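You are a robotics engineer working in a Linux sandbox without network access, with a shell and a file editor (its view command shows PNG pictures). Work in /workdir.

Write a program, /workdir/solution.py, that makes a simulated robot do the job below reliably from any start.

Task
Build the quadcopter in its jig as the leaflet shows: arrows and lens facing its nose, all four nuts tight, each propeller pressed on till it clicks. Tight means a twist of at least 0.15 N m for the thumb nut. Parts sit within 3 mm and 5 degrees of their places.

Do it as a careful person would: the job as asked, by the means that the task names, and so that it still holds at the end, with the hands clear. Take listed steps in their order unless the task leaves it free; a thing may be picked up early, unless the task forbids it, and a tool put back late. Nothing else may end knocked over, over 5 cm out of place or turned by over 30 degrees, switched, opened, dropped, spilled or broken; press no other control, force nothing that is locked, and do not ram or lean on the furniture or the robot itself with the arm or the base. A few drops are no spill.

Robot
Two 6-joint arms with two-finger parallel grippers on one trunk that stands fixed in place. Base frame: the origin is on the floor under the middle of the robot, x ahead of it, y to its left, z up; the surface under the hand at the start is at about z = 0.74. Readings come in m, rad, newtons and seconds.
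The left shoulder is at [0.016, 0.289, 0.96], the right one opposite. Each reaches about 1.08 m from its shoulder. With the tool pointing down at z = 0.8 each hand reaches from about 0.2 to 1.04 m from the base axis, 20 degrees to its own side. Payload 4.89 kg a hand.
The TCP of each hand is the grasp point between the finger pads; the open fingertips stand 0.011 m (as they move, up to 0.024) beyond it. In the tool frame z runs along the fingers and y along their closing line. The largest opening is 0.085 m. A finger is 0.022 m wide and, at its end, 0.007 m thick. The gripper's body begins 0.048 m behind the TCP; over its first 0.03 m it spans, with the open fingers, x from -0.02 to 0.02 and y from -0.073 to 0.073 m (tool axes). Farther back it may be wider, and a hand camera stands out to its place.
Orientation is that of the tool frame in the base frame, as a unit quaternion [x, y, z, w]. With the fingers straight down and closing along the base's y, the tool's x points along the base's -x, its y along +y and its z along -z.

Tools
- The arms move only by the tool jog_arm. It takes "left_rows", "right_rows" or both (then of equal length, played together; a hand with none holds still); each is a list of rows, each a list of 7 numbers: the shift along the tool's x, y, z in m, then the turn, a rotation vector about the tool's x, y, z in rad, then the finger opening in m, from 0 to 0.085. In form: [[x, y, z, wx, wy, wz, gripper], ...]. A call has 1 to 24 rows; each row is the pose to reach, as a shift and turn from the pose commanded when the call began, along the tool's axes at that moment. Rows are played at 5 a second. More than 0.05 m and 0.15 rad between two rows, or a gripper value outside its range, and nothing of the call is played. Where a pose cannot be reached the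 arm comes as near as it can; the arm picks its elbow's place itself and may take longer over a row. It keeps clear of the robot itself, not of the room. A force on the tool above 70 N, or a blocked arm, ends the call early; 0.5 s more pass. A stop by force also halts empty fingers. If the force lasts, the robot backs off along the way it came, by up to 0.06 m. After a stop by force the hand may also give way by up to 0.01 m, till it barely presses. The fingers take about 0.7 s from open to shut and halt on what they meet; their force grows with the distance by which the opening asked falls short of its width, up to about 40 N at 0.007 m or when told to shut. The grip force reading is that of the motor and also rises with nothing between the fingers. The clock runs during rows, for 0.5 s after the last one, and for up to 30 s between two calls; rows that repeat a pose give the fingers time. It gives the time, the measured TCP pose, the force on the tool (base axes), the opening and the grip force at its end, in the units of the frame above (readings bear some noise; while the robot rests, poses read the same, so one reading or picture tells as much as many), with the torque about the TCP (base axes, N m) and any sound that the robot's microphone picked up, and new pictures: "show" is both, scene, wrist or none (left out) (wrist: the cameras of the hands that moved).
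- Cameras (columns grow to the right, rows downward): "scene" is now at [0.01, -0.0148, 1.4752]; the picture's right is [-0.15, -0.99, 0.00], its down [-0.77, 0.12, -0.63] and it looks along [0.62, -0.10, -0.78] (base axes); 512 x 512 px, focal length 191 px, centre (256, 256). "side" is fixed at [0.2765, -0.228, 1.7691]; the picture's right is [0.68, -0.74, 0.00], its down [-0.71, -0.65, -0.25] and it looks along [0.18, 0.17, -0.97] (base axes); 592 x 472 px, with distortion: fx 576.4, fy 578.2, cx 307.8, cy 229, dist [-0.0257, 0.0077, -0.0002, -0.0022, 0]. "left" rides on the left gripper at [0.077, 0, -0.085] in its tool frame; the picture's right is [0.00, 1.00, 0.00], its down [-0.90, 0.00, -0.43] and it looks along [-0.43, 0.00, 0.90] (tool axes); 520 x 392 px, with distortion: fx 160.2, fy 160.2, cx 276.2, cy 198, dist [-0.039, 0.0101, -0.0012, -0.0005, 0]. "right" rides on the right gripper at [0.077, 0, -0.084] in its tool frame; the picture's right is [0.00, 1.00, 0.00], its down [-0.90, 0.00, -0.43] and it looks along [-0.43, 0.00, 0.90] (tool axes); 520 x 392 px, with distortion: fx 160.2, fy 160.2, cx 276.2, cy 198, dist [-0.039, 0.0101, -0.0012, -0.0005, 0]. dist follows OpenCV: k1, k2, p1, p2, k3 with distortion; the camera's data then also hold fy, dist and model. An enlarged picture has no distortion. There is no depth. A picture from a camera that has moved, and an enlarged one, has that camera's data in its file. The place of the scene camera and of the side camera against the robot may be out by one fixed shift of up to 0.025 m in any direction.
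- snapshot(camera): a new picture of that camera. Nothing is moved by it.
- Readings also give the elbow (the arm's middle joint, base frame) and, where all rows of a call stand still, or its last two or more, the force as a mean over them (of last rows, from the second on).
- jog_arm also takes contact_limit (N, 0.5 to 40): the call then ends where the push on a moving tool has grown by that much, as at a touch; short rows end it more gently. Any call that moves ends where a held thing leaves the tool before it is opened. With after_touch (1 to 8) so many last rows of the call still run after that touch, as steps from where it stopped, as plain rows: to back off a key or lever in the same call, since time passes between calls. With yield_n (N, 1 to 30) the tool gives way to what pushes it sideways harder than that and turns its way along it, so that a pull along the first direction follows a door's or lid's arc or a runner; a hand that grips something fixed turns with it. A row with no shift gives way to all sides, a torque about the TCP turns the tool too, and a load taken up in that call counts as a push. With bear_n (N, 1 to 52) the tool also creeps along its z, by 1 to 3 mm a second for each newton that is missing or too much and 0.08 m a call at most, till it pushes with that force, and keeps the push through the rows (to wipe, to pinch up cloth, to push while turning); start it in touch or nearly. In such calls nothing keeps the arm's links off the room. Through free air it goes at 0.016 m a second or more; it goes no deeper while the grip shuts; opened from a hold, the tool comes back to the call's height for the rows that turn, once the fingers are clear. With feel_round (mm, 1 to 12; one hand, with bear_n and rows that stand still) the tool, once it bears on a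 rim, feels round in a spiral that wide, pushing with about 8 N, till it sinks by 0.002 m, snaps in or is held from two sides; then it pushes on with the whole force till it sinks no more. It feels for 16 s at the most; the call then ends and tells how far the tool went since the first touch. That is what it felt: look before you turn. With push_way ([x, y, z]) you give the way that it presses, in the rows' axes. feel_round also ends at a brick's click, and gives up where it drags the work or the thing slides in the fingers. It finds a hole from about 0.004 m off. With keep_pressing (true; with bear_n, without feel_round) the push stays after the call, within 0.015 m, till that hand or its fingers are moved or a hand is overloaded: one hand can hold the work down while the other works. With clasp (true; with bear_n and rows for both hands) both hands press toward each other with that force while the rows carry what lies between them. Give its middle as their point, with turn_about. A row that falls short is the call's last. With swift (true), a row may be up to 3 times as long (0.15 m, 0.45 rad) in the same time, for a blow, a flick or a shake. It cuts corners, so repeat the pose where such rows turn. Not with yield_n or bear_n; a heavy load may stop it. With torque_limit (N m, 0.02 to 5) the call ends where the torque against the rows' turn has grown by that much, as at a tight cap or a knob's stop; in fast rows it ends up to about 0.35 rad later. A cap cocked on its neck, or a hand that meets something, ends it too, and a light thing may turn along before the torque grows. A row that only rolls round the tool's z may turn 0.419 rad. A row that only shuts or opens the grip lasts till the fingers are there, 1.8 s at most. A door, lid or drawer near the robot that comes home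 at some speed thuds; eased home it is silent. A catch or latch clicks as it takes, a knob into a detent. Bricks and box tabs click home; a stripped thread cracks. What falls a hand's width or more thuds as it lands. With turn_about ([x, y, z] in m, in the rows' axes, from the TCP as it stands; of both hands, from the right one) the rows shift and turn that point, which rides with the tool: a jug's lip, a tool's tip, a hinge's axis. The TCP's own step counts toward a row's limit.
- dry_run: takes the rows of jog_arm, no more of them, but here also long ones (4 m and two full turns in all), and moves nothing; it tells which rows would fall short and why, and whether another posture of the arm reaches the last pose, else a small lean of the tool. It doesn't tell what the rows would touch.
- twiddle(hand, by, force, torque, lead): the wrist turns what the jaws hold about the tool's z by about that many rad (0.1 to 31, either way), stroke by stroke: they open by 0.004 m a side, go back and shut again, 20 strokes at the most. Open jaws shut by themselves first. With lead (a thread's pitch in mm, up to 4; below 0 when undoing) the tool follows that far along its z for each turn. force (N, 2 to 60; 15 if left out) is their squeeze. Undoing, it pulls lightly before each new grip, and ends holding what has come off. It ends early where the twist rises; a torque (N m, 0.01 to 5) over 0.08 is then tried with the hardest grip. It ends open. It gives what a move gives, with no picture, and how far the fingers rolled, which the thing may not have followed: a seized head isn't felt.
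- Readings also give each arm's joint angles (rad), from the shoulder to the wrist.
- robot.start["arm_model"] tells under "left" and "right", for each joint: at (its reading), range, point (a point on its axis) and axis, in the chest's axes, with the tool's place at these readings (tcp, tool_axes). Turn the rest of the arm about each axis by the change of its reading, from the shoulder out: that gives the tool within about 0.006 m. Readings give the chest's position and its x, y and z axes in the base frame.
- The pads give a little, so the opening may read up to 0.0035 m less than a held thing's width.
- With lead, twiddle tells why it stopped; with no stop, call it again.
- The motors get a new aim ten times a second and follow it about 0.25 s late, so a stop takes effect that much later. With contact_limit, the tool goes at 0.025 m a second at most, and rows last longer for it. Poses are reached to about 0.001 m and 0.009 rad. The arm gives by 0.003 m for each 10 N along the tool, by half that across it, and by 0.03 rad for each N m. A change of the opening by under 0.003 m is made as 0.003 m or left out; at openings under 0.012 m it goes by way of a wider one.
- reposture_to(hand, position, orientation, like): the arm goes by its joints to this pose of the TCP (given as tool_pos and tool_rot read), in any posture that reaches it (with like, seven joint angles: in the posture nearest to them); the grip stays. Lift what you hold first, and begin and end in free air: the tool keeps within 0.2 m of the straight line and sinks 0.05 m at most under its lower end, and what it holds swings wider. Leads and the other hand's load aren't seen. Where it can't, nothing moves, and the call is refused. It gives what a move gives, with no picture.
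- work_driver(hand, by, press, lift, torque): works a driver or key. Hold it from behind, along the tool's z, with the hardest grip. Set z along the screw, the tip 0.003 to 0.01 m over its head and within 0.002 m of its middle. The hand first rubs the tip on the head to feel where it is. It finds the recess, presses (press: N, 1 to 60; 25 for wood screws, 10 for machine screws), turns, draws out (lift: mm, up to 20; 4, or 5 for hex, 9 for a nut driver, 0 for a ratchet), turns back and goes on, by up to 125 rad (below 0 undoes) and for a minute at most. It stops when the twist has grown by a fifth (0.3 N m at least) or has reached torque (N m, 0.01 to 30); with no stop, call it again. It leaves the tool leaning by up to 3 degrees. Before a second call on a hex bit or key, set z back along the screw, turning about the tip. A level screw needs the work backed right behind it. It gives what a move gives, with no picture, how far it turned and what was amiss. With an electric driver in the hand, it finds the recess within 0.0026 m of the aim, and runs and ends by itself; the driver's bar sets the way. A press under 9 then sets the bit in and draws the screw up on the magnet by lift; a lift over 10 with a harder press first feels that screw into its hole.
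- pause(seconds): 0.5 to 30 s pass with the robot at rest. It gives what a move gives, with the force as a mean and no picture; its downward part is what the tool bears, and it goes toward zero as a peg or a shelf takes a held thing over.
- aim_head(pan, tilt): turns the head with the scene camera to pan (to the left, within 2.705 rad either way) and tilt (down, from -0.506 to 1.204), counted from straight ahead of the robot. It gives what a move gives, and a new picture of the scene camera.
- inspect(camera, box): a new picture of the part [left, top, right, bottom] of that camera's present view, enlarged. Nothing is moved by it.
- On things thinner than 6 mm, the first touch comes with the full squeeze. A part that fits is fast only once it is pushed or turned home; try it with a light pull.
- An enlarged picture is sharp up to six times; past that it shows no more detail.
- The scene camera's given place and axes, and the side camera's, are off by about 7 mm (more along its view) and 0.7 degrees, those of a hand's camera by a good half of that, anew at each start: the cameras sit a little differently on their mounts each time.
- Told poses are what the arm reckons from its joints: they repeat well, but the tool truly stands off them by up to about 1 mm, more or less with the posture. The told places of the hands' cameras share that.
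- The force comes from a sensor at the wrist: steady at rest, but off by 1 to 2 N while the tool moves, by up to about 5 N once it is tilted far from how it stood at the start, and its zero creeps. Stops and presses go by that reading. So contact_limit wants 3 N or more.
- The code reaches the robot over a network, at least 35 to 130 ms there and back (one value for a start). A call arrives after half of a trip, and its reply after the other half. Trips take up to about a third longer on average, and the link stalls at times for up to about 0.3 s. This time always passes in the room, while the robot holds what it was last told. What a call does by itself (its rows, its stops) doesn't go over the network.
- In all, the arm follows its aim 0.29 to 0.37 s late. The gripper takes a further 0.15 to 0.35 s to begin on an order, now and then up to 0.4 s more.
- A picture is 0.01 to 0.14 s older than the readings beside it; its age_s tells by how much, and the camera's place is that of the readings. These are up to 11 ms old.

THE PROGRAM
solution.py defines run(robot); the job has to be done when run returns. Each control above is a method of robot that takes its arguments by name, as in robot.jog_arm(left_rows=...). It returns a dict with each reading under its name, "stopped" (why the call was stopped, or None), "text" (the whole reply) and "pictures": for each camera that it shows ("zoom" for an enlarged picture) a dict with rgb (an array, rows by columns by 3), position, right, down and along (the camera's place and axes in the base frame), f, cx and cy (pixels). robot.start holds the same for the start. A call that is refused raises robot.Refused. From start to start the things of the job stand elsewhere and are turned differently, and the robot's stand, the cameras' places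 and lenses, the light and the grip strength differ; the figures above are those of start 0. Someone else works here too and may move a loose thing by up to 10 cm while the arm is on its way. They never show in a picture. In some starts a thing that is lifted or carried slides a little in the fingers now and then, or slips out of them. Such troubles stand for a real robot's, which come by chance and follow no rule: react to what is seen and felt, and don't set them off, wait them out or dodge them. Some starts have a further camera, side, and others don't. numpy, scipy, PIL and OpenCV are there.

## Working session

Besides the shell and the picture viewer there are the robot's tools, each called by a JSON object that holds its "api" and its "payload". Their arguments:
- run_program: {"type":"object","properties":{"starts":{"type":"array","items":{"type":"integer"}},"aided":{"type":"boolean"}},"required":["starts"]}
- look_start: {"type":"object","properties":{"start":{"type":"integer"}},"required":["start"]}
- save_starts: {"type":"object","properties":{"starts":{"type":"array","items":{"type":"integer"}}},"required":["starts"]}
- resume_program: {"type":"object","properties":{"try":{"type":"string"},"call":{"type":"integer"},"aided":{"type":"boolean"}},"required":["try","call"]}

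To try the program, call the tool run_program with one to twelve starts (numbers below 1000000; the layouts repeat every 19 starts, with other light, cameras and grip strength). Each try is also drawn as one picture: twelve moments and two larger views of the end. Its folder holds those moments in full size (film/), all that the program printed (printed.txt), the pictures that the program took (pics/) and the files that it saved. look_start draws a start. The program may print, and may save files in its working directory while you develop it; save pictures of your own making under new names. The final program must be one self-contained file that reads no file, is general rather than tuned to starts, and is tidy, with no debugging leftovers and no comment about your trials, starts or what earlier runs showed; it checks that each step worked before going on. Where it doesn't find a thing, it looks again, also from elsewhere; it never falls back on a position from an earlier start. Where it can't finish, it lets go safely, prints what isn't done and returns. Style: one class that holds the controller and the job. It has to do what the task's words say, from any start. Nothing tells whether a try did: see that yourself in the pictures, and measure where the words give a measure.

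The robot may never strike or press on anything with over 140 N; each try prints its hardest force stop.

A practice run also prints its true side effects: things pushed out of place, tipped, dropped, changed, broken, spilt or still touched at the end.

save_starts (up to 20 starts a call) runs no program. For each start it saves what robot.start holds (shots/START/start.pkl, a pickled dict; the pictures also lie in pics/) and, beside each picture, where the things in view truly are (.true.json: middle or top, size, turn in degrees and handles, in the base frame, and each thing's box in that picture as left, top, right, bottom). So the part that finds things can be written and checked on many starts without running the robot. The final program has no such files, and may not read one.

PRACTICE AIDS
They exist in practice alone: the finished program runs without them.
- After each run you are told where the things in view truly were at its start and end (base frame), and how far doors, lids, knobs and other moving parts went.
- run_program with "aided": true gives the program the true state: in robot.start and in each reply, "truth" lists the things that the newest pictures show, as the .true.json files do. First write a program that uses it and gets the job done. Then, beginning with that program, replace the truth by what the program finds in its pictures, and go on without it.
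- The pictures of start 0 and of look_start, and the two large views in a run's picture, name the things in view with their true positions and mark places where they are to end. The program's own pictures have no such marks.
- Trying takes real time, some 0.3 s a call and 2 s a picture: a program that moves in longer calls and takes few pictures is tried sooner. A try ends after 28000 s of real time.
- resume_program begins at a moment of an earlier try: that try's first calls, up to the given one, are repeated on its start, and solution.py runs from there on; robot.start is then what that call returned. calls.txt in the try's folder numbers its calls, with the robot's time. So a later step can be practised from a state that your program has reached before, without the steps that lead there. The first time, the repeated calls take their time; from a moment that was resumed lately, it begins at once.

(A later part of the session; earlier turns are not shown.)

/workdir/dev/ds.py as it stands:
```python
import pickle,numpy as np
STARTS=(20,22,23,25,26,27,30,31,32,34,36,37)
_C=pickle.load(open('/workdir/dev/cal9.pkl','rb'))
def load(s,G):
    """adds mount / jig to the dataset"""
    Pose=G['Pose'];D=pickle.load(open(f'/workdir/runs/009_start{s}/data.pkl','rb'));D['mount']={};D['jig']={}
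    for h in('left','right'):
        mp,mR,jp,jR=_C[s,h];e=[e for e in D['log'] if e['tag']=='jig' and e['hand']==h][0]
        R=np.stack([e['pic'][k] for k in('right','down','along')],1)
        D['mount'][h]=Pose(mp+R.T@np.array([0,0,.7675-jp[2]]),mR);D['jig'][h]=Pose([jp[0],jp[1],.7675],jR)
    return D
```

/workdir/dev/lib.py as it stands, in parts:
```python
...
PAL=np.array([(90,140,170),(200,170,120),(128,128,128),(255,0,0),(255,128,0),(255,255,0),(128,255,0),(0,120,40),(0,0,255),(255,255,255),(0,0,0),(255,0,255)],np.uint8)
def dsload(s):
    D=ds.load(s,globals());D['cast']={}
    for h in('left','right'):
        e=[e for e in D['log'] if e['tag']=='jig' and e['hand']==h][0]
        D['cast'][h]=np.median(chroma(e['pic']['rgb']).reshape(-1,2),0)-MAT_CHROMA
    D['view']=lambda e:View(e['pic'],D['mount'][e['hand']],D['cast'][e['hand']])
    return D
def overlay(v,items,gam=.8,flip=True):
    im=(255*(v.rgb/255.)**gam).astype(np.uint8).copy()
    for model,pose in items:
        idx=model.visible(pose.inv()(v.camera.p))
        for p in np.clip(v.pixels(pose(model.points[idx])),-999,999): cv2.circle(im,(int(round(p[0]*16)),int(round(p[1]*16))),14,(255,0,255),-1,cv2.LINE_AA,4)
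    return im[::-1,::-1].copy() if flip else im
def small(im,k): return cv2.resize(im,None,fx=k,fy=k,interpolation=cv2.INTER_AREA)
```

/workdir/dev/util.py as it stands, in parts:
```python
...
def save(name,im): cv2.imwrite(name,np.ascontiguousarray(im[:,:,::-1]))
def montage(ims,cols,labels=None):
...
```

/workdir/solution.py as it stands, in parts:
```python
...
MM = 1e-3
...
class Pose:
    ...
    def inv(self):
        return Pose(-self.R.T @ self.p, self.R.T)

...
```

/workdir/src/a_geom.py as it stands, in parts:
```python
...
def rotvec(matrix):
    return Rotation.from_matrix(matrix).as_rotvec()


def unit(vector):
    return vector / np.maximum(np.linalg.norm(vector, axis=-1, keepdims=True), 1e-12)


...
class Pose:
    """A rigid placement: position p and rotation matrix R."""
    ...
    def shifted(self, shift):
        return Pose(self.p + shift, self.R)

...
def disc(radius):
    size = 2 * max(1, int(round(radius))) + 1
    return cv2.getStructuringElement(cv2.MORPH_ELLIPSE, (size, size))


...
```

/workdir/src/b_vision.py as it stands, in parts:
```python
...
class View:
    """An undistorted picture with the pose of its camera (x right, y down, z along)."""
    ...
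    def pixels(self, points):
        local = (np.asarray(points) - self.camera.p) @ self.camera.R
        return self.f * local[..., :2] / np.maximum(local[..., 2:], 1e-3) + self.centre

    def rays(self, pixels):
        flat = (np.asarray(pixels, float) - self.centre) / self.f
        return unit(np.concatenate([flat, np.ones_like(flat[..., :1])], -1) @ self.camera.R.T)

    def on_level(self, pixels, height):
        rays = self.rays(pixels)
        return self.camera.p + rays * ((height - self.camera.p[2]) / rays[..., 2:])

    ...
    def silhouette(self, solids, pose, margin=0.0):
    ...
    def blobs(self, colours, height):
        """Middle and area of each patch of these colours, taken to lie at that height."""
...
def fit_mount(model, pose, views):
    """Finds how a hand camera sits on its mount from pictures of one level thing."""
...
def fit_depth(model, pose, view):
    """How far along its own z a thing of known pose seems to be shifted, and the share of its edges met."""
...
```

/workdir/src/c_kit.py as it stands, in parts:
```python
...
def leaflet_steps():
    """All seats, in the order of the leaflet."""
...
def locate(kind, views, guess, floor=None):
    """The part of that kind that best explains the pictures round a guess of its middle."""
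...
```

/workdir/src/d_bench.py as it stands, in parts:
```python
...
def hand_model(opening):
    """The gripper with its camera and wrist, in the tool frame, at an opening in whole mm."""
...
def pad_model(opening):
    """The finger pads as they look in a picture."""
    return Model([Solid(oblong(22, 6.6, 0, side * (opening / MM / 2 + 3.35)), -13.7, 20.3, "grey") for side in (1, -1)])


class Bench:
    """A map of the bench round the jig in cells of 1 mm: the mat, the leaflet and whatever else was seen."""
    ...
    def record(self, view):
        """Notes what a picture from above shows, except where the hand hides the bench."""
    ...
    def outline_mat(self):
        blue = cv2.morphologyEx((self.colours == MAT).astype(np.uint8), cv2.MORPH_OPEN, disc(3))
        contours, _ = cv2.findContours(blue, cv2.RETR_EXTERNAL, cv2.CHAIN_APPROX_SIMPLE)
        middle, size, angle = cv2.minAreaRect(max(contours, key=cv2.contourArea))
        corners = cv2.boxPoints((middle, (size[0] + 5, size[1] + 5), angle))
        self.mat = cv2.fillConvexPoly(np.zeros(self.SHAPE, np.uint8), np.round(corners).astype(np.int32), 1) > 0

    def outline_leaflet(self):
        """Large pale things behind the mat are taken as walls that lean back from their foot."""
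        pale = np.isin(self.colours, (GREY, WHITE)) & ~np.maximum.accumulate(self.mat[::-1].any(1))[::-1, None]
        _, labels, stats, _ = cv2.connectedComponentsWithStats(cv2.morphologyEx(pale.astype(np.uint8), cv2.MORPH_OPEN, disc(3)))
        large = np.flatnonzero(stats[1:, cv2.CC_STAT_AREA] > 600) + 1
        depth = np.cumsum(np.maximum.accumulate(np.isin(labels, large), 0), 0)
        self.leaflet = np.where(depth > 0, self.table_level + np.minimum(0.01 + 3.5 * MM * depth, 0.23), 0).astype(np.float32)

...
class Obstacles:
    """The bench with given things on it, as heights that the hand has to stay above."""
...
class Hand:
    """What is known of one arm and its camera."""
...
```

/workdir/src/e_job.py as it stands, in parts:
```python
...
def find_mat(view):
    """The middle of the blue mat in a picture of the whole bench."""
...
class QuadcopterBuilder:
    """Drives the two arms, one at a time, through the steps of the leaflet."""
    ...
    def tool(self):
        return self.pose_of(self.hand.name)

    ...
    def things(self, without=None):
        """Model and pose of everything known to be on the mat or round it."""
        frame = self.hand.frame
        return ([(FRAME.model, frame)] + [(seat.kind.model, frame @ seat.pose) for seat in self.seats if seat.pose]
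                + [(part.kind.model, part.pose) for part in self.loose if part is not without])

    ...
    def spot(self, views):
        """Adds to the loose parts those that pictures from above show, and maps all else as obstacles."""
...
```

```bash
cd /workdir && cat > dev/t_setup.py <<'E'
from lib import *
from multiprocessing import Pool
def mk(e,mount=None,cast=(0,0)):
    v=View(e['pic'],mount,cast);t=Pose(e['pos'],e['rot']);f=hand_model(round(e['width']/MM))
    v.blockers=[(f,t)];v.behind_hand=v.silhouette(f.solids,t,MM);return v
def one(s):
    cv2.setNumThreads(1)
    D=dsload(s);L=D['log'];out=[f'--- {s}']
    g=find_mat(View(L[0]['pic']));out.append(f"mat {(g-D['J'])*1e3}")
    B=QuadcopterBuilder.__new__(QuadcopterBuilder);B.seats,B.loose,B.racks=leaflet_steps(),[],[];B.bench=None
    tiles=[]
    for h in('right','left'):
        V=[mk(e) for e in L if e['tag']=='jig' and e['hand']==h];cast=D['cast'][h];V[0].cast=cast
        level=.754;t0=time.time()
        found=[locate(FRAME,[V[0]],p,level) for p,a in V[0].blobs(FRAME.colours,level+.0135) if .4<a/FRAME.area<2]
        b=max(found,key=lambda p:p.colour)
        m,fr,sup=fit_mount(FRAME.model,b.pose,V)
        e=[e for e in L if e['tag']=='fingers' and e['hand']==h][0];tool=Pose(e['pos'],e['rot'])
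        d,met=fit_depth(pad_model(e['width']),tool,mk(e,m))
        eye=tool.inv()@View(e['pic']).told
        m=m.shifted(-d*eye.R[2]);fr=fr.shifted(d*Z)
        out.append(f"{h} n{len(found)} col {b.colour:.2f} sup {b.support:.2f} {sup:.2f} met {met:.2f} d {d*1e3:.1f} frame {(fr.p-D['J'])*1e3} {np.degrees(rotvec(fr.R))} mount {m.p*1e3} t {time.time()-t0:.1f}")
        B.hand=Hand(h,1,None,None,eye,None,0,m,cast,fr);B.bench=B.bench or Bench(fr)
        tiles+=[mk(e,m,cast) for e in L if e['tag']=='tile' and e['hand']==h]
    t0=time.time()
    for v in tiles: B.bench.record(v)
    B.bench.outline_mat();B.bench.outline_leaflet();B.spot(tiles)
    out.append(f"spot {time.time()-t0:.1f}s "+' '.join(f"{k.name.split()[-1][:3]}:{sum(p.kind is k for p in B.loose)}" for k in dict.fromkeys(x.kind for x in B.seats)))
    for t in D['T']:
        c=np.array(t['centre']);p=min(B.loose,key=lambda p:np.linalg.norm(p.middle-c));d=(p.middle-c)*1e3
        if np.linalg.norm(d[:2])>6 or p.kind.name.split()[-1]!=t['name'].split()[-1]: out.append(f"   miss {t['name']} at {(c-D['J'])*1e3} nearest {p.kind.name} {d}")
    ob=Obstacles(B.bench,B.things())
    im=PAL[B.bench.colours].copy();im[~B.bench.seen]=0
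    im[ob.maps[...,0]>B.bench.mat_level+.003]//=2
    im[cv2.morphologyEx(B.bench.mat.astype(np.uint8),cv2.MORPH_GRADIENT,disc(1))>0]=255
    im=im[100:800,100:1200][::-1,::-1].copy()
    return '\n'.join(out),small(im,.5),[overlay(v,[(p.kind.model,p.pose) for p in B.loose]) for v in tiles]
if __name__=='__main__':
    S=[int(a) for a in sys.argv[1:]] or ds.STARTS
    R=Pool(2).map(one,S)
    for r in R: print(r[0])
    save('/workdir/view/m.png',montage([r[1] for r in R],3,S));save('/workdir/view/t.png',montage(R[0][2],3))
E
time python dev/t_setup.py
```

```text
--- 20
mat [ -0.  -10.  -13.5]
right n1 col 0.96 sup 0.45 0.48 met 0.77 d -1.7 frame [ 0.75 -0.12  0.6 ] [ 0.06 -0.1   0.11] mount [-0.84 -0.13  1.38] t 1.9
left n1 col 1.02 sup 0.43 0.45 met 0.61 d -1.7 frame [ 0.59  0.21 -0.69] [ 0.03 -0.14  0.12] mount [2.66 4.73 5.17] t 1.2
spot 10.9s arm:4 con:1 con:0 cam:1 sle:3 pla:1 nut:4 pro:2 pro:2
   miss spacer sleeve at [-168.   259.   -15.5] nearest motor arm [61.55 -9.93 19.63]
   miss flight controller at [147.  -54.   -5.5] nearest sleeve [ -0.92 -66.2    4.86]
   miss flight camera at [212.   76.  -14.5] nearest camera [10.35  6.08  5.38]
--- 22
mat [  0.    0.  -13.5]
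right n1 col 0.96 sup 0.28 0.48 met 0.92 d 7.9 frame [0.24 0.27 0.1 ] [-0.03 -0.03 -0.1 ] mount [ 2.48  5.95 -5.07] t 1.3
left n1 col 1.00 sup 0.39 0.45 met 0.86 d 7.2 frame [-0.85  0.05  1.42] [-0.    0.02  0.01] mount [-4.51  4.38 -4.  ] t 1.0
spot 9.7s arm:4 con:1 con:0 cam:1 sle:3 pla:1 nut:4 pro:2 pro:1
   miss spacer sleeve at [ 90.  -39.   -1.5] nearest sleeve [ 73.77 -64.77 -13.31]
   miss flight controller at [ 187.  -286.   -19.5] nearest top plate [-91.25   6.5   16.27]
--- 23
mat [-15.    0.  -13.5]
right n1 col 0.97 sup 0.41 0.43 met 0.87 d -1.1 frame [ 0.1  -0.47  0.13] [ 0.03 -0.01  0.05] mount [-1.69  4.24  2.83] t 1.8
left n1 col 0.95 sup 0.25 0.47 met 0.87 d -13.6 frame [-0.28  0.2  -0.17] [ 0.02 -0.06 -0.11] mount [ 3.92 -1.68 10.73] t 1.5
spot 10.6s arm:4 con:1 con:0 cam:1 sle:4 pla:1 nut:4 pro:2 pro:1
   miss flight controller at [153.  -65.   -5.5] nearest sleeve [ 16.79 -73.2   -9.57]
--- 25
mat [  0.   -5.  -13.5]
right n1 col 0.96 sup 0.32 0.41 met 0.88 d 6.5 frame [-0.02 -0.06  0.2 ] [ 0.04 -0.    0.27] mount [-0.44  1.66 -4.06] t 1.0
left n1 col 1.02 sup 0.35 0.35 met 0.87 d -1.2 frame [ 0.17  0.59 -0.18] [ 0.03 -0.03  0.25] mount [-1.53  1.17  1.15] t 1.5
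spot 12.5s arm:3 con:1 con:0 cam:1 sle:4 pla:2 nut:4 pro:2 pro:2
   miss motor arm at [ -4.  251.   10.5] nearest motor arm [-50.61  -0.83  -3.62]
   miss flight controller at [135.   39.   -5.5] nearest sleeve [-42.78 108.83   4.47]
   miss flight camera at [149.  -83.   -0.5] nearest camera [  6.12  -5.68 -11.66]
--- 26
mat [ -5.    0.  -13.5]
right n1 col 0.98 sup 0.42 0.46 met 0.86 d 0.1 frame [-0.6  -0.63  0.26] [-0.05  0.02 -0.31] mount [-4.12  0.15  0.14] t 1.7
left n1 col 1.03 sup 0.41 0.42 met 0.70 d 4.2 frame [-1.31  0.07  3.82] [-0.01  0.09 -0.26] mount [ 0.34  2.6  -4.47] t 1.5
spot 11.0s arm:4 con:1 con:0 cam:1 sle:4 pla:1 nut:4 pro:2 pro:2
   miss flight controller at [ 184.  -296.   -19.5] nearest top plate [-89.05  16.13  13.31]
--- 27
mat [-15.    5.  -13.5]
right n1 col 1.00 sup 0.34 0.43 met 0.86 d 3.6 frame [-0.71  0.58 -0.62] [-0.06  0.01 -0.15] mount [ 1.95 -2.46 -5.35] t 1.3
left n1 col 1.00 sup 0.38 0.40 met 0.84 d -0.9 frame [-0.05 -0.22  0.15] [-0.03  0.01 -0.26] mount [1.39 0.47 1.65] t 1.2
spot 10.3s arm:4 con:1 con:0 cam:1 sle:4 pla:1 nut:4 pro:2 pro:2
   miss flight controller at [ 196.  -274.   -19.5] nearest top plate [-101.     -4.98   14.9 ]
--- 30
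mat [ -5.    0.  -13.5]
right n1 col 0.99 sup 0.43 0.47 met 0.86 d -1.0 frame [ 0.62 -1.09  0.25] [-0.05 -0.05 -0.25] mount [-0.04 -0.83  1.22] t 1.6
left n1 col 0.82 sup 0.22 0.47 met 0.78 d -6.3 frame [-0.62  0.59  0.26] [-0.05  0.04 -0.04] mount [-4.68 -0.57 10.91] t 1.9
spot 9.7s arm:4 con:1 con:1 cam:2 sle:3 pla:1 nut:3 pro:2 pro:2
   miss spacer sleeve at [-153.   210.    -1.5] nearest motor arm [44.86 38.38  5.7 ]
--- 31
mat [ 10.   10.  -13.5]
right n1 col 0.99 sup 0.32 0.46 met 0.93 d -7.2 frame [ 0.44  0.3  -0.2 ] [-0.01 -0.02 -0.12] mount [ 1.84 -0.69  9.61] t 1.4
left n1 col 1.02 sup 0.35 0.37 met 0.83 d 0.5 frame [-0.03 -0.59  0.25] [-0.06  0.01 -0.31] mount [ 1.17 -0.82  0.07] t 2.0
spot 11.3s arm:2 con:1 con:1 cam:2 sle:3 pla:1 nut:4 pro:2 pro:2
   miss spacer sleeve at [168.  303.  -21.5] nearest motor arm [-120.84  -54.79   25.5 ]
   miss motor arm at [-56.  251.   10.5] nearest camera [47.93  9.94 -2.87]
   miss motor arm at [ -4.  251.   10.5] nearest camera [-4.07  9.94 -2.87]
--- 32
mat [-15.   20.  -13.5]
right n1 col 0.96 sup 0.40 0.46 met 0.91 d 2.3 frame [ 0.25  0.62 -0.86] [ 0.06 -0.07 -0.36] mount [ 2.91  1.68 -1.64] t 1.6
left n1 col 1.01 sup 0.36 0.43 met 0.87 d 1.2 frame [ 0.84  0.63 -0.89] [ 0.09 -0.09 -0.19] mount [ 0.12  2.55 -1.48] t 1.7
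spot 9.8s arm:4 con:1 con:1 cam:1 sle:4 pla:2 nut:4 pro:2 pro:2
--- 34
mat [-20.    5.  -13.5]
right n1 col 0.96 sup 0.42 0.45 met 0.92 d -2.6 frame [-0.03  0.44 -0.48] [ 0.04 -0.02 -0.09] mount [ 1.71 -3.99 -0.23] t 1.9
left n1 col 1.02 sup 0.38 0.45 met 0.88 d 0.5 frame [-0.04 -0.06  0.29] [-0.04 -0.01 -0.19] mount [ 2.61 -2.38  1.43] t 1.5
spot 10.8s arm:4 con:1 con:1 cam:1 sle:4 pla:3 nut:4 pro:2 pro:2
   miss spacer sleeve at [154.  142.   -1.5] nearest sleeve [  4.97   7.71 -13.88]
   miss thumb nut at [-154.   180.    -6.5] nearest thumb nut [ -1.01  -7.49 -14.02]
--- 36
mat [  5.  -10.  -13.5]
right n1 col 0.98 sup 0.40 0.45 met 0.91 d -1.1 frame [ 0.51 -0.64  0.11] [-0.04  0.01  0.02] mount [ 0.66 -1.77  1.95] t 1.8
left n1 col 1.02 sup 0.44 0.50 met 0.87 d -1.5 frame [ 0.04 -0.22  0.3 ] [-0.01 -0.05 -0.  ] mount [1.88 3.75 4.34] t 1.7
spot 9.9s arm:4 con:1 con:1 cam:2 sle:4 pla:1 nut:3 pro:2 pro:2
   miss thumb nut at [-172.    90.   -20.5] nearest thumb nut [108.43  26.63  15.19]
--- 37
mat [-15.    5.  -13.5]
right n1 col 1.02 sup 0.37 0.42 met 0.91 d -2.4 frame [-0.46 -0.92  0.37] [-0.07  0.02  0.06] mount [-4.33  4.13  5.08] t 1.7
left n1 col 1.02 sup 0.38 0.40 met 0.87 d 0.8 frame [-0.47  0.58 -0.71] [-0.02  0.05  0.11] mount [-2.67  0.59  0.51] t 1.8
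spot 8.4s arm:4 con:1 con:0 cam:0 sle:4 pla:1 nut:4 pro:2 pro:2
   miss flight controller at [102.  131.   -5.5] nearest sleeve [ 12.53 -55.56   4.72]
   miss flight camera at [177.   -7.  -15.5] nearest sleeve [-14.55  81.61   0.63]
real	1m25.680s
user	2m46.748s
sys	0m1.431s
```

View /workdir/view/m.png

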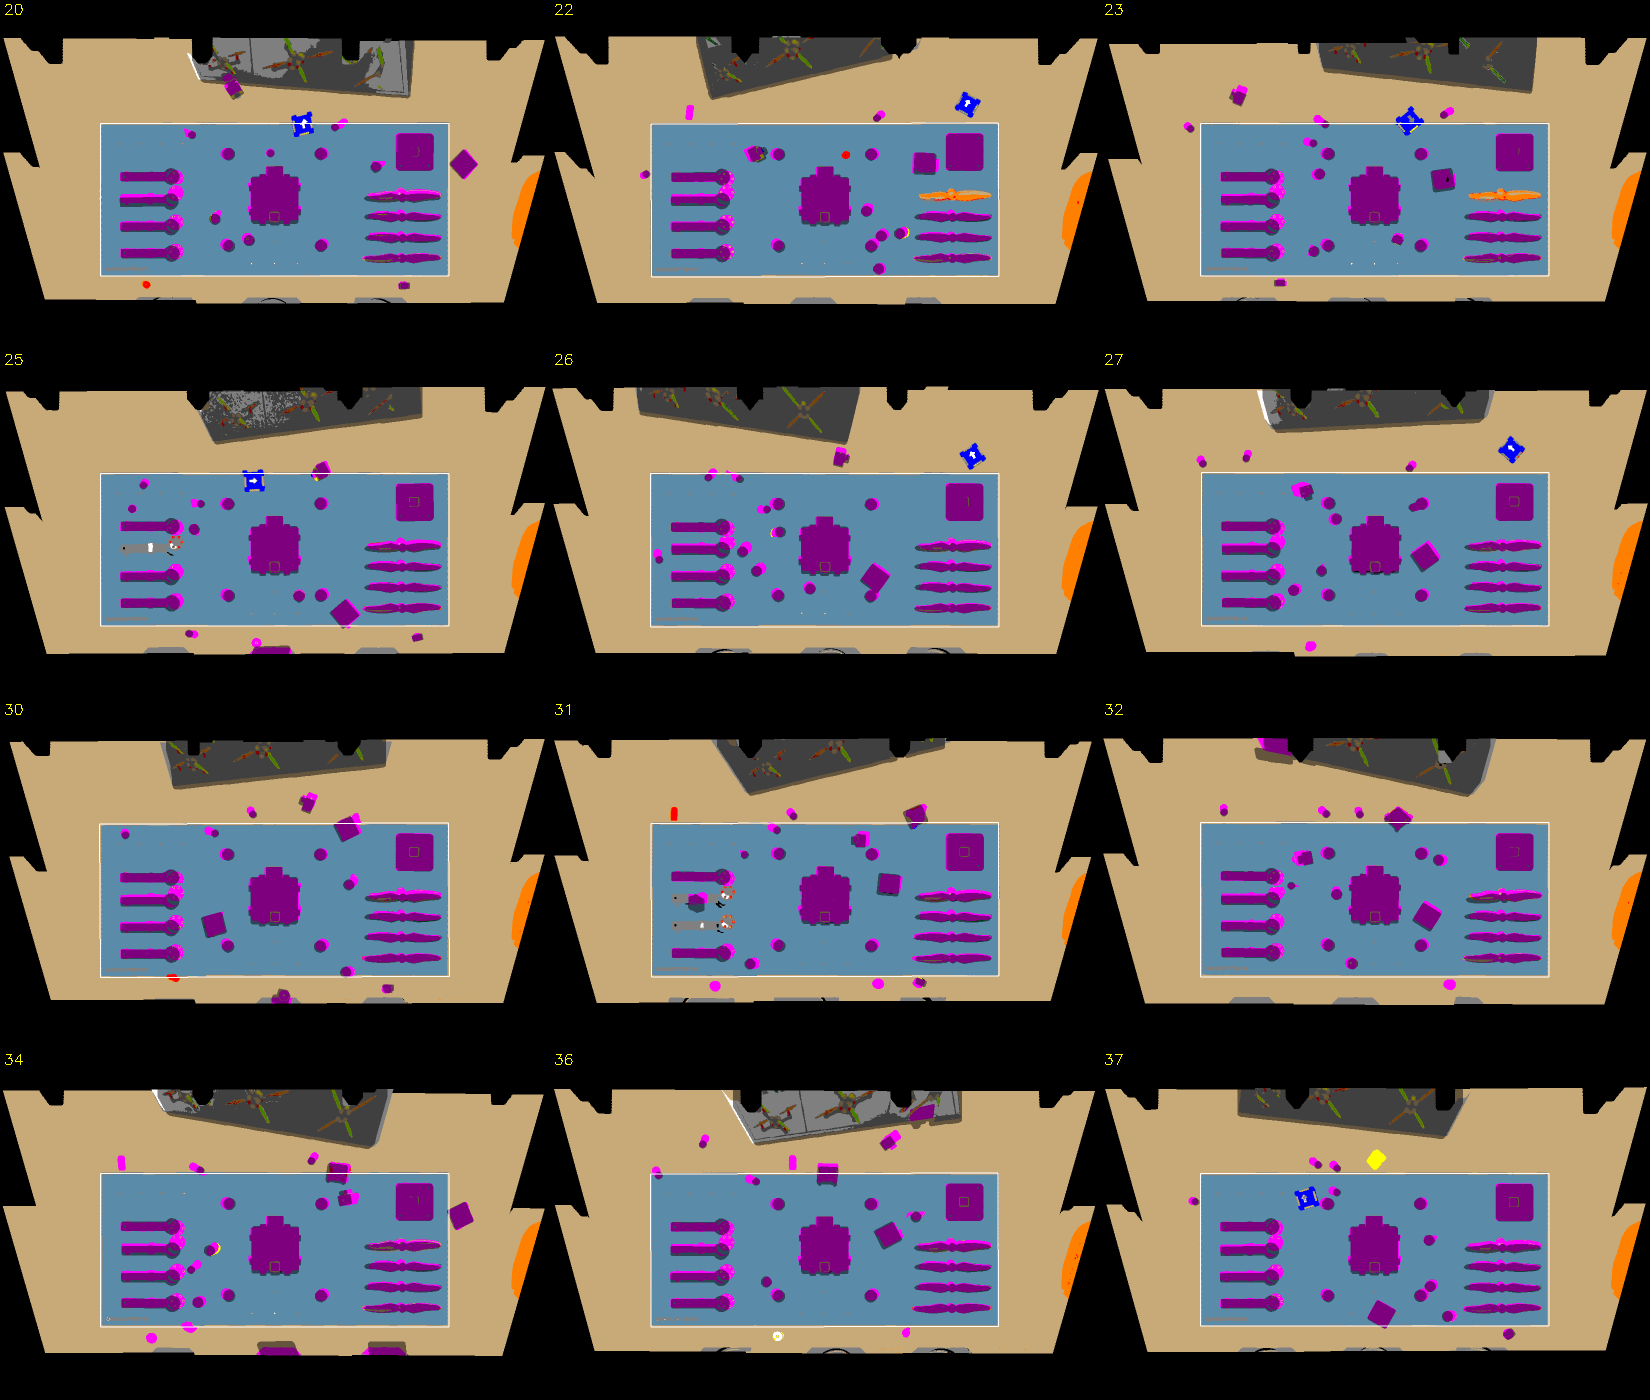

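```bash
cd /workdir && cat > dev/t_spot.py <<'E'
from lib import *
import lib
from multiprocessing import Pool
from t_setup import mk
LOG=[]
_loc=lib.locate
def loc(kind,views,guess,floor=None):
    p=_loc(kind,views,guess,floor);LOG.append((p,views,guess));return p
lib.locate=loc
def one(s):
    cv2.setNumThreads(1);LOG.clear()
    D=dsload(s);L=D['log'];out=[]
    B=QuadcopterBuilder.__new__(QuadcopterBuilder);B.seats,B.loose,B.racks=leaflet_steps(),[],[]
    fr=D['jig']['left'];B.hand=Hand('left',1,None,None,None,None,0,None,None,fr);B.bench=Bench(fr)
    tiles=[mk(e,D['mount'][e['hand']],D['cast'][e['hand']]) for e in L if e['tag']=='tile']
    for v in tiles: B.bench.record(v)
    B.bench.outline_mat();B.bench.outline_leaflet();B.spot(tiles)
    ims=[]
    for p,views,g in LOG:
        near=[o for o in B.loose if np.linalg.norm(o.middle-p.middle)<.015]
        if p in B.loose and p.colour>.7 and p.support>.25: continue
        if p not in B.loose and near: continue
        v=views[0];im=overlay(v,[(p.kind.model,p.pose)],flip=False);u=np.clip(v.pixels(g),60,v.size-60).astype(int)
        ims.append((cv2.resize(im[u[1]-60:u[1]+60,u[0]-60:u[0]+60][::-1,::-1],None,fx=1.3,fy=1.3),f"{s}{'+' if p in B.loose else '-'}{p.kind.name.split()[-1][:3]}{len(views)} {p.colour:.2f} {p.support:.2f}".replace('0.','.')))
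    return f"{s} "+' '.join(f"{k.name.split()[-1][:3]}:{sum(p.kind is k for p in B.loose)}" for k in dict.fromkeys(x.kind for x in B.seats)),ims
if __name__=='__main__':
    S=[int(a) for a in sys.argv[1:]] or ds.STARTS
    R=Pool(2).map(one,S)
    for r in R: print(r[0])
    I=[i for r in R for i in r[1]][:110]
    save('/workdir/view/m.png',montage([i[0] for i in I],10,[i[1] for i in I]))
E
time python dev/t_spot.py
```

```text
20 arm:4 con:1 con:0 cam:1 sle:3 pla:1 nut:4 pro:2 pro:2
22 arm:4 con:1 con:0 cam:1 sle:3 pla:1 nut:4 pro:2 pro:1
23 arm:4 con:1 con:0 cam:1 sle:4 pla:1 nut:4 pro:2 pro:1
25 arm:3 con:1 con:0 cam:1 sle:4 pla:2 nut:3 pro:2 pro:2
26 arm:3 con:1 con:0 cam:1 sle:4 pla:1 nut:4 pro:2 pro:2
27 arm:4 con:1 con:0 cam:1 sle:3 pla:1 nut:4 pro:2 pro:2
30 arm:4 con:1 con:1 cam:2 sle:4 pla:1 nut:2 pro:2 pro:2
31 arm:4 con:1 con:1 cam:1 sle:3 pla:1 nut:4 pro:2 pro:2
32 arm:4 con:1 con:1 cam:1 sle:4 pla:2 nut:4 pro:2 pro:2
34 arm:4 con:1 con:1 cam:1 sle:4 pla:3 nut:4 pro:2 pro:2
36 arm:4 con:1 con:0 cam:3 sle:4 pla:1 nut:3 pro:2 pro:2
37 arm:4 con:1 con:0 cam:0 sle:4 pla:1 nut:4 pro:2 pro:2
real	1m5.999s
user	2m9.518s
sys	0m0.709s
```

View /workdir/view/m.png

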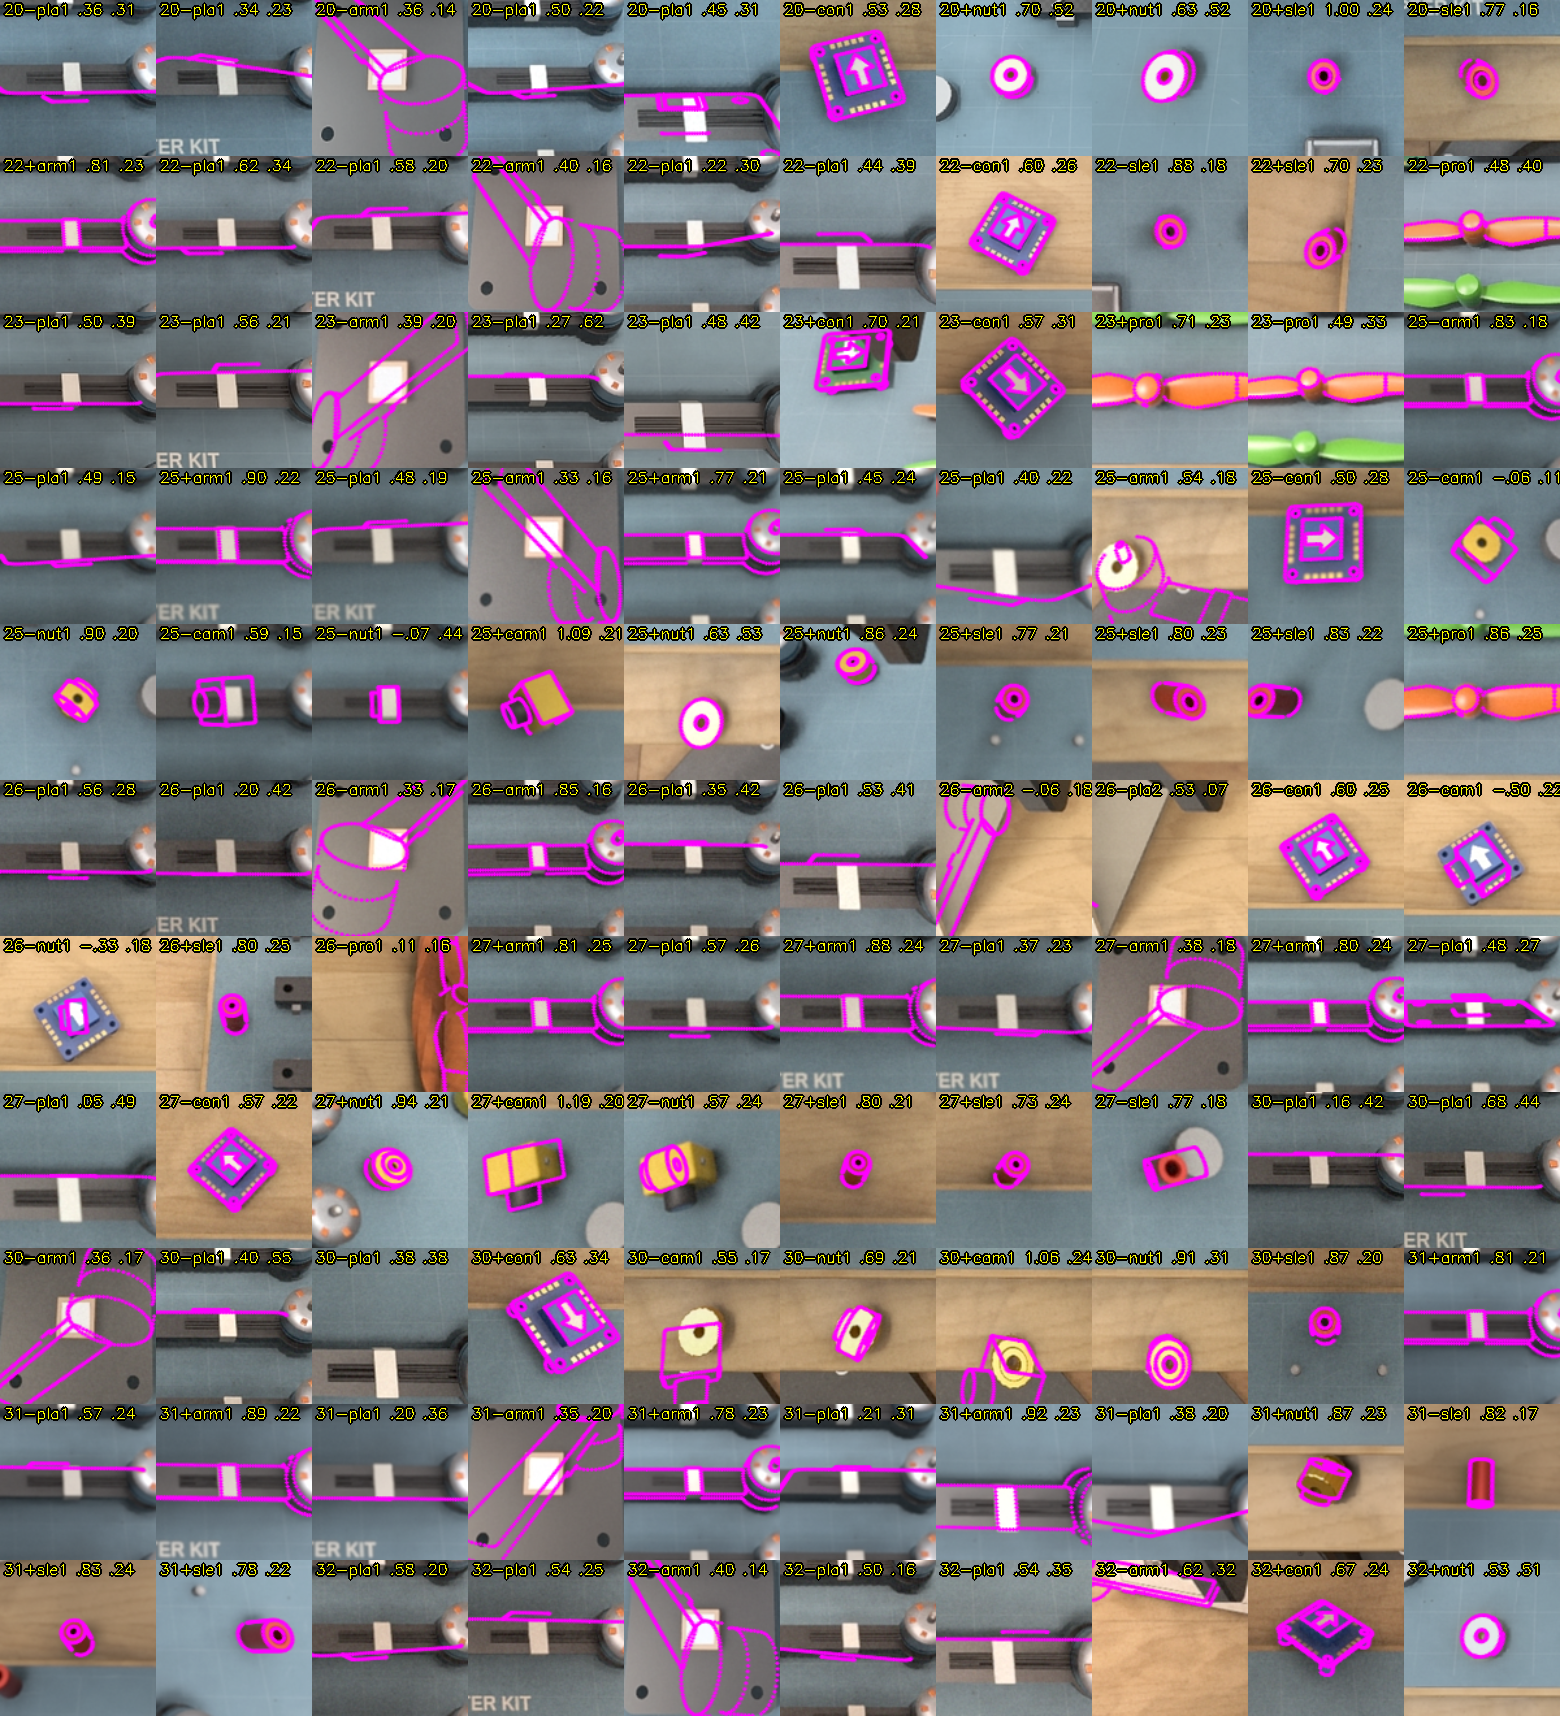

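```bash
cd /workdir && cat > dev/m_leaf.py <<'E'
from lib import *
from t_setup import mk
for s in ds.STARTS[:6]:
    D=dsload(s);L=D['log'];fr=D['jig']['left'];b=Bench(fr)
    for e in L:
        if e['tag']=='tile': b.record(mk(e,D['mount'][e['hand']],D['cast'][e['hand']]))
    b.outline_mat();i,j=np.nonzero(b.mat);print(s,i.min()-400,i.max()-400,j.min()-650,j.max()-650)
    v=View(L[0]['pic']);m=((v.rgb.min(2)>170)&(np.ptp(v.rgb.astype(int),axis=2)<30)).astype(np.uint8)
D=dsload(22);im=D['log'][0]['pic']['rgb'][120:260,190:350]
save('/workdir/view/m.png',cv2.resize(im,None,fx=6,fy=6,interpolation=cv2.INTER_CUBIC))
E
python dev/m_leaf.py
```

```text
20 -152 152 -349 347
22 -153 154 -348 347
23 -152 152 -348 348
25 -154 152 -348 348
26 -152 153 -348 346
27 -154 152 -347 347
```

View /workdir/view/m.png

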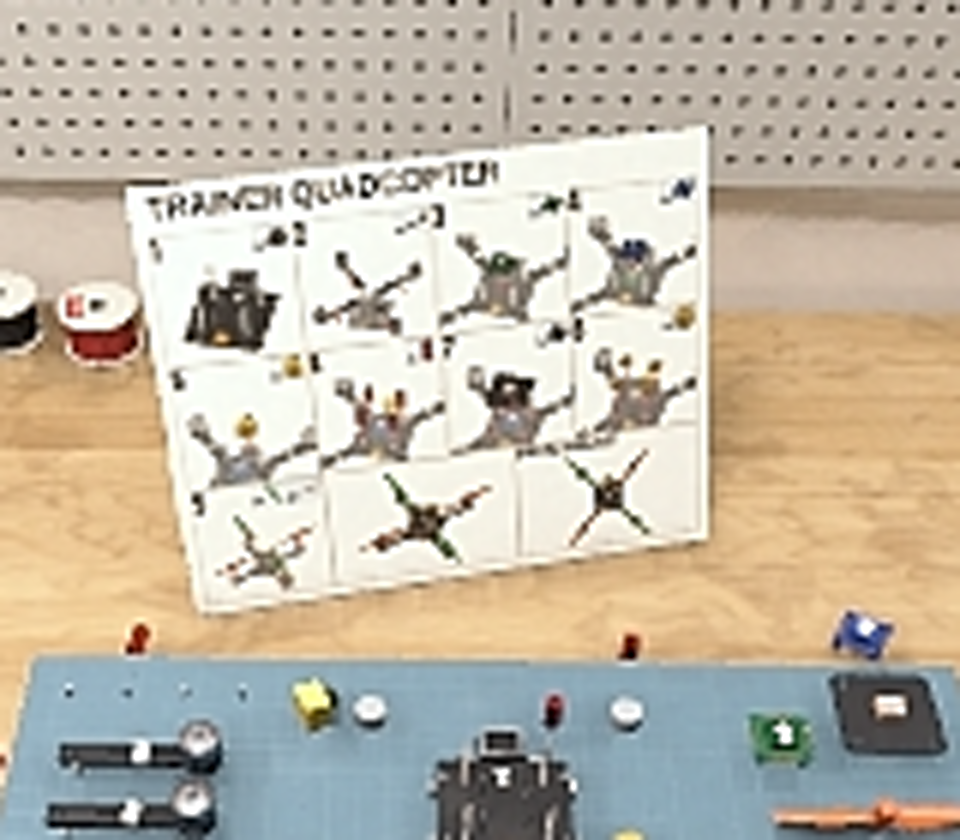

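```bash
cd /workdir && cat > dev/m_leaf.py <<'E'
from lib import *
D=dsload(22);v=View(D['log'][0]['pic']);px=lambda x,y:np.array([190+x/6-.5,120+y/6-.5])
BL,BR=v.on_level(px(200,612),.74),v.on_level(px(708,537),.74);u=unit(BR-BL);n=np.cross(Z,u);print(BL,BR,np.linalg.norm(BR-BL))
for B,p in((BL,px(125,187)),(BR,px(708,125))):
    r=v.rays(p)
    # top corner: on the ray, at 0.297 * 0.707 .. unknown length; print the family
    for h in(.15,.18,.2,.22,.25,.28):
        T=v.on_level(p,.74+h);print(h,'back %.3f side %.3f len %.3f'%((T-B)@n,(T-B)@u,np.linalg.norm(T-B)))
E
python dev/m_leaf.py
```

```text
[0.72 0.15 0.74] [ 0.81 -0.25  0.74] 0.4162850378322853
0.15 back 0.355 side -0.003 len 0.386
0.18 back 0.299 side -0.002 len 0.349
0.2 back 0.261 side -0.002 len 0.329
0.22 back 0.224 side -0.002 len 0.314
0.25 back 0.167 side -0.002 len 0.301
0.28 back 0.111 side -0.001 len 0.301
0.15 back 0.354 side 0.096 len 0.396
0.18 back 0.297 side 0.069 len 0.354
0.2 back 0.260 side 0.052 len 0.332
0.22 back 0.222 side 0.034 len 0.315
0.25 back 0.166 side 0.008 len 0.300
0.28 back 0.110 side -0.018 len 0.301
```

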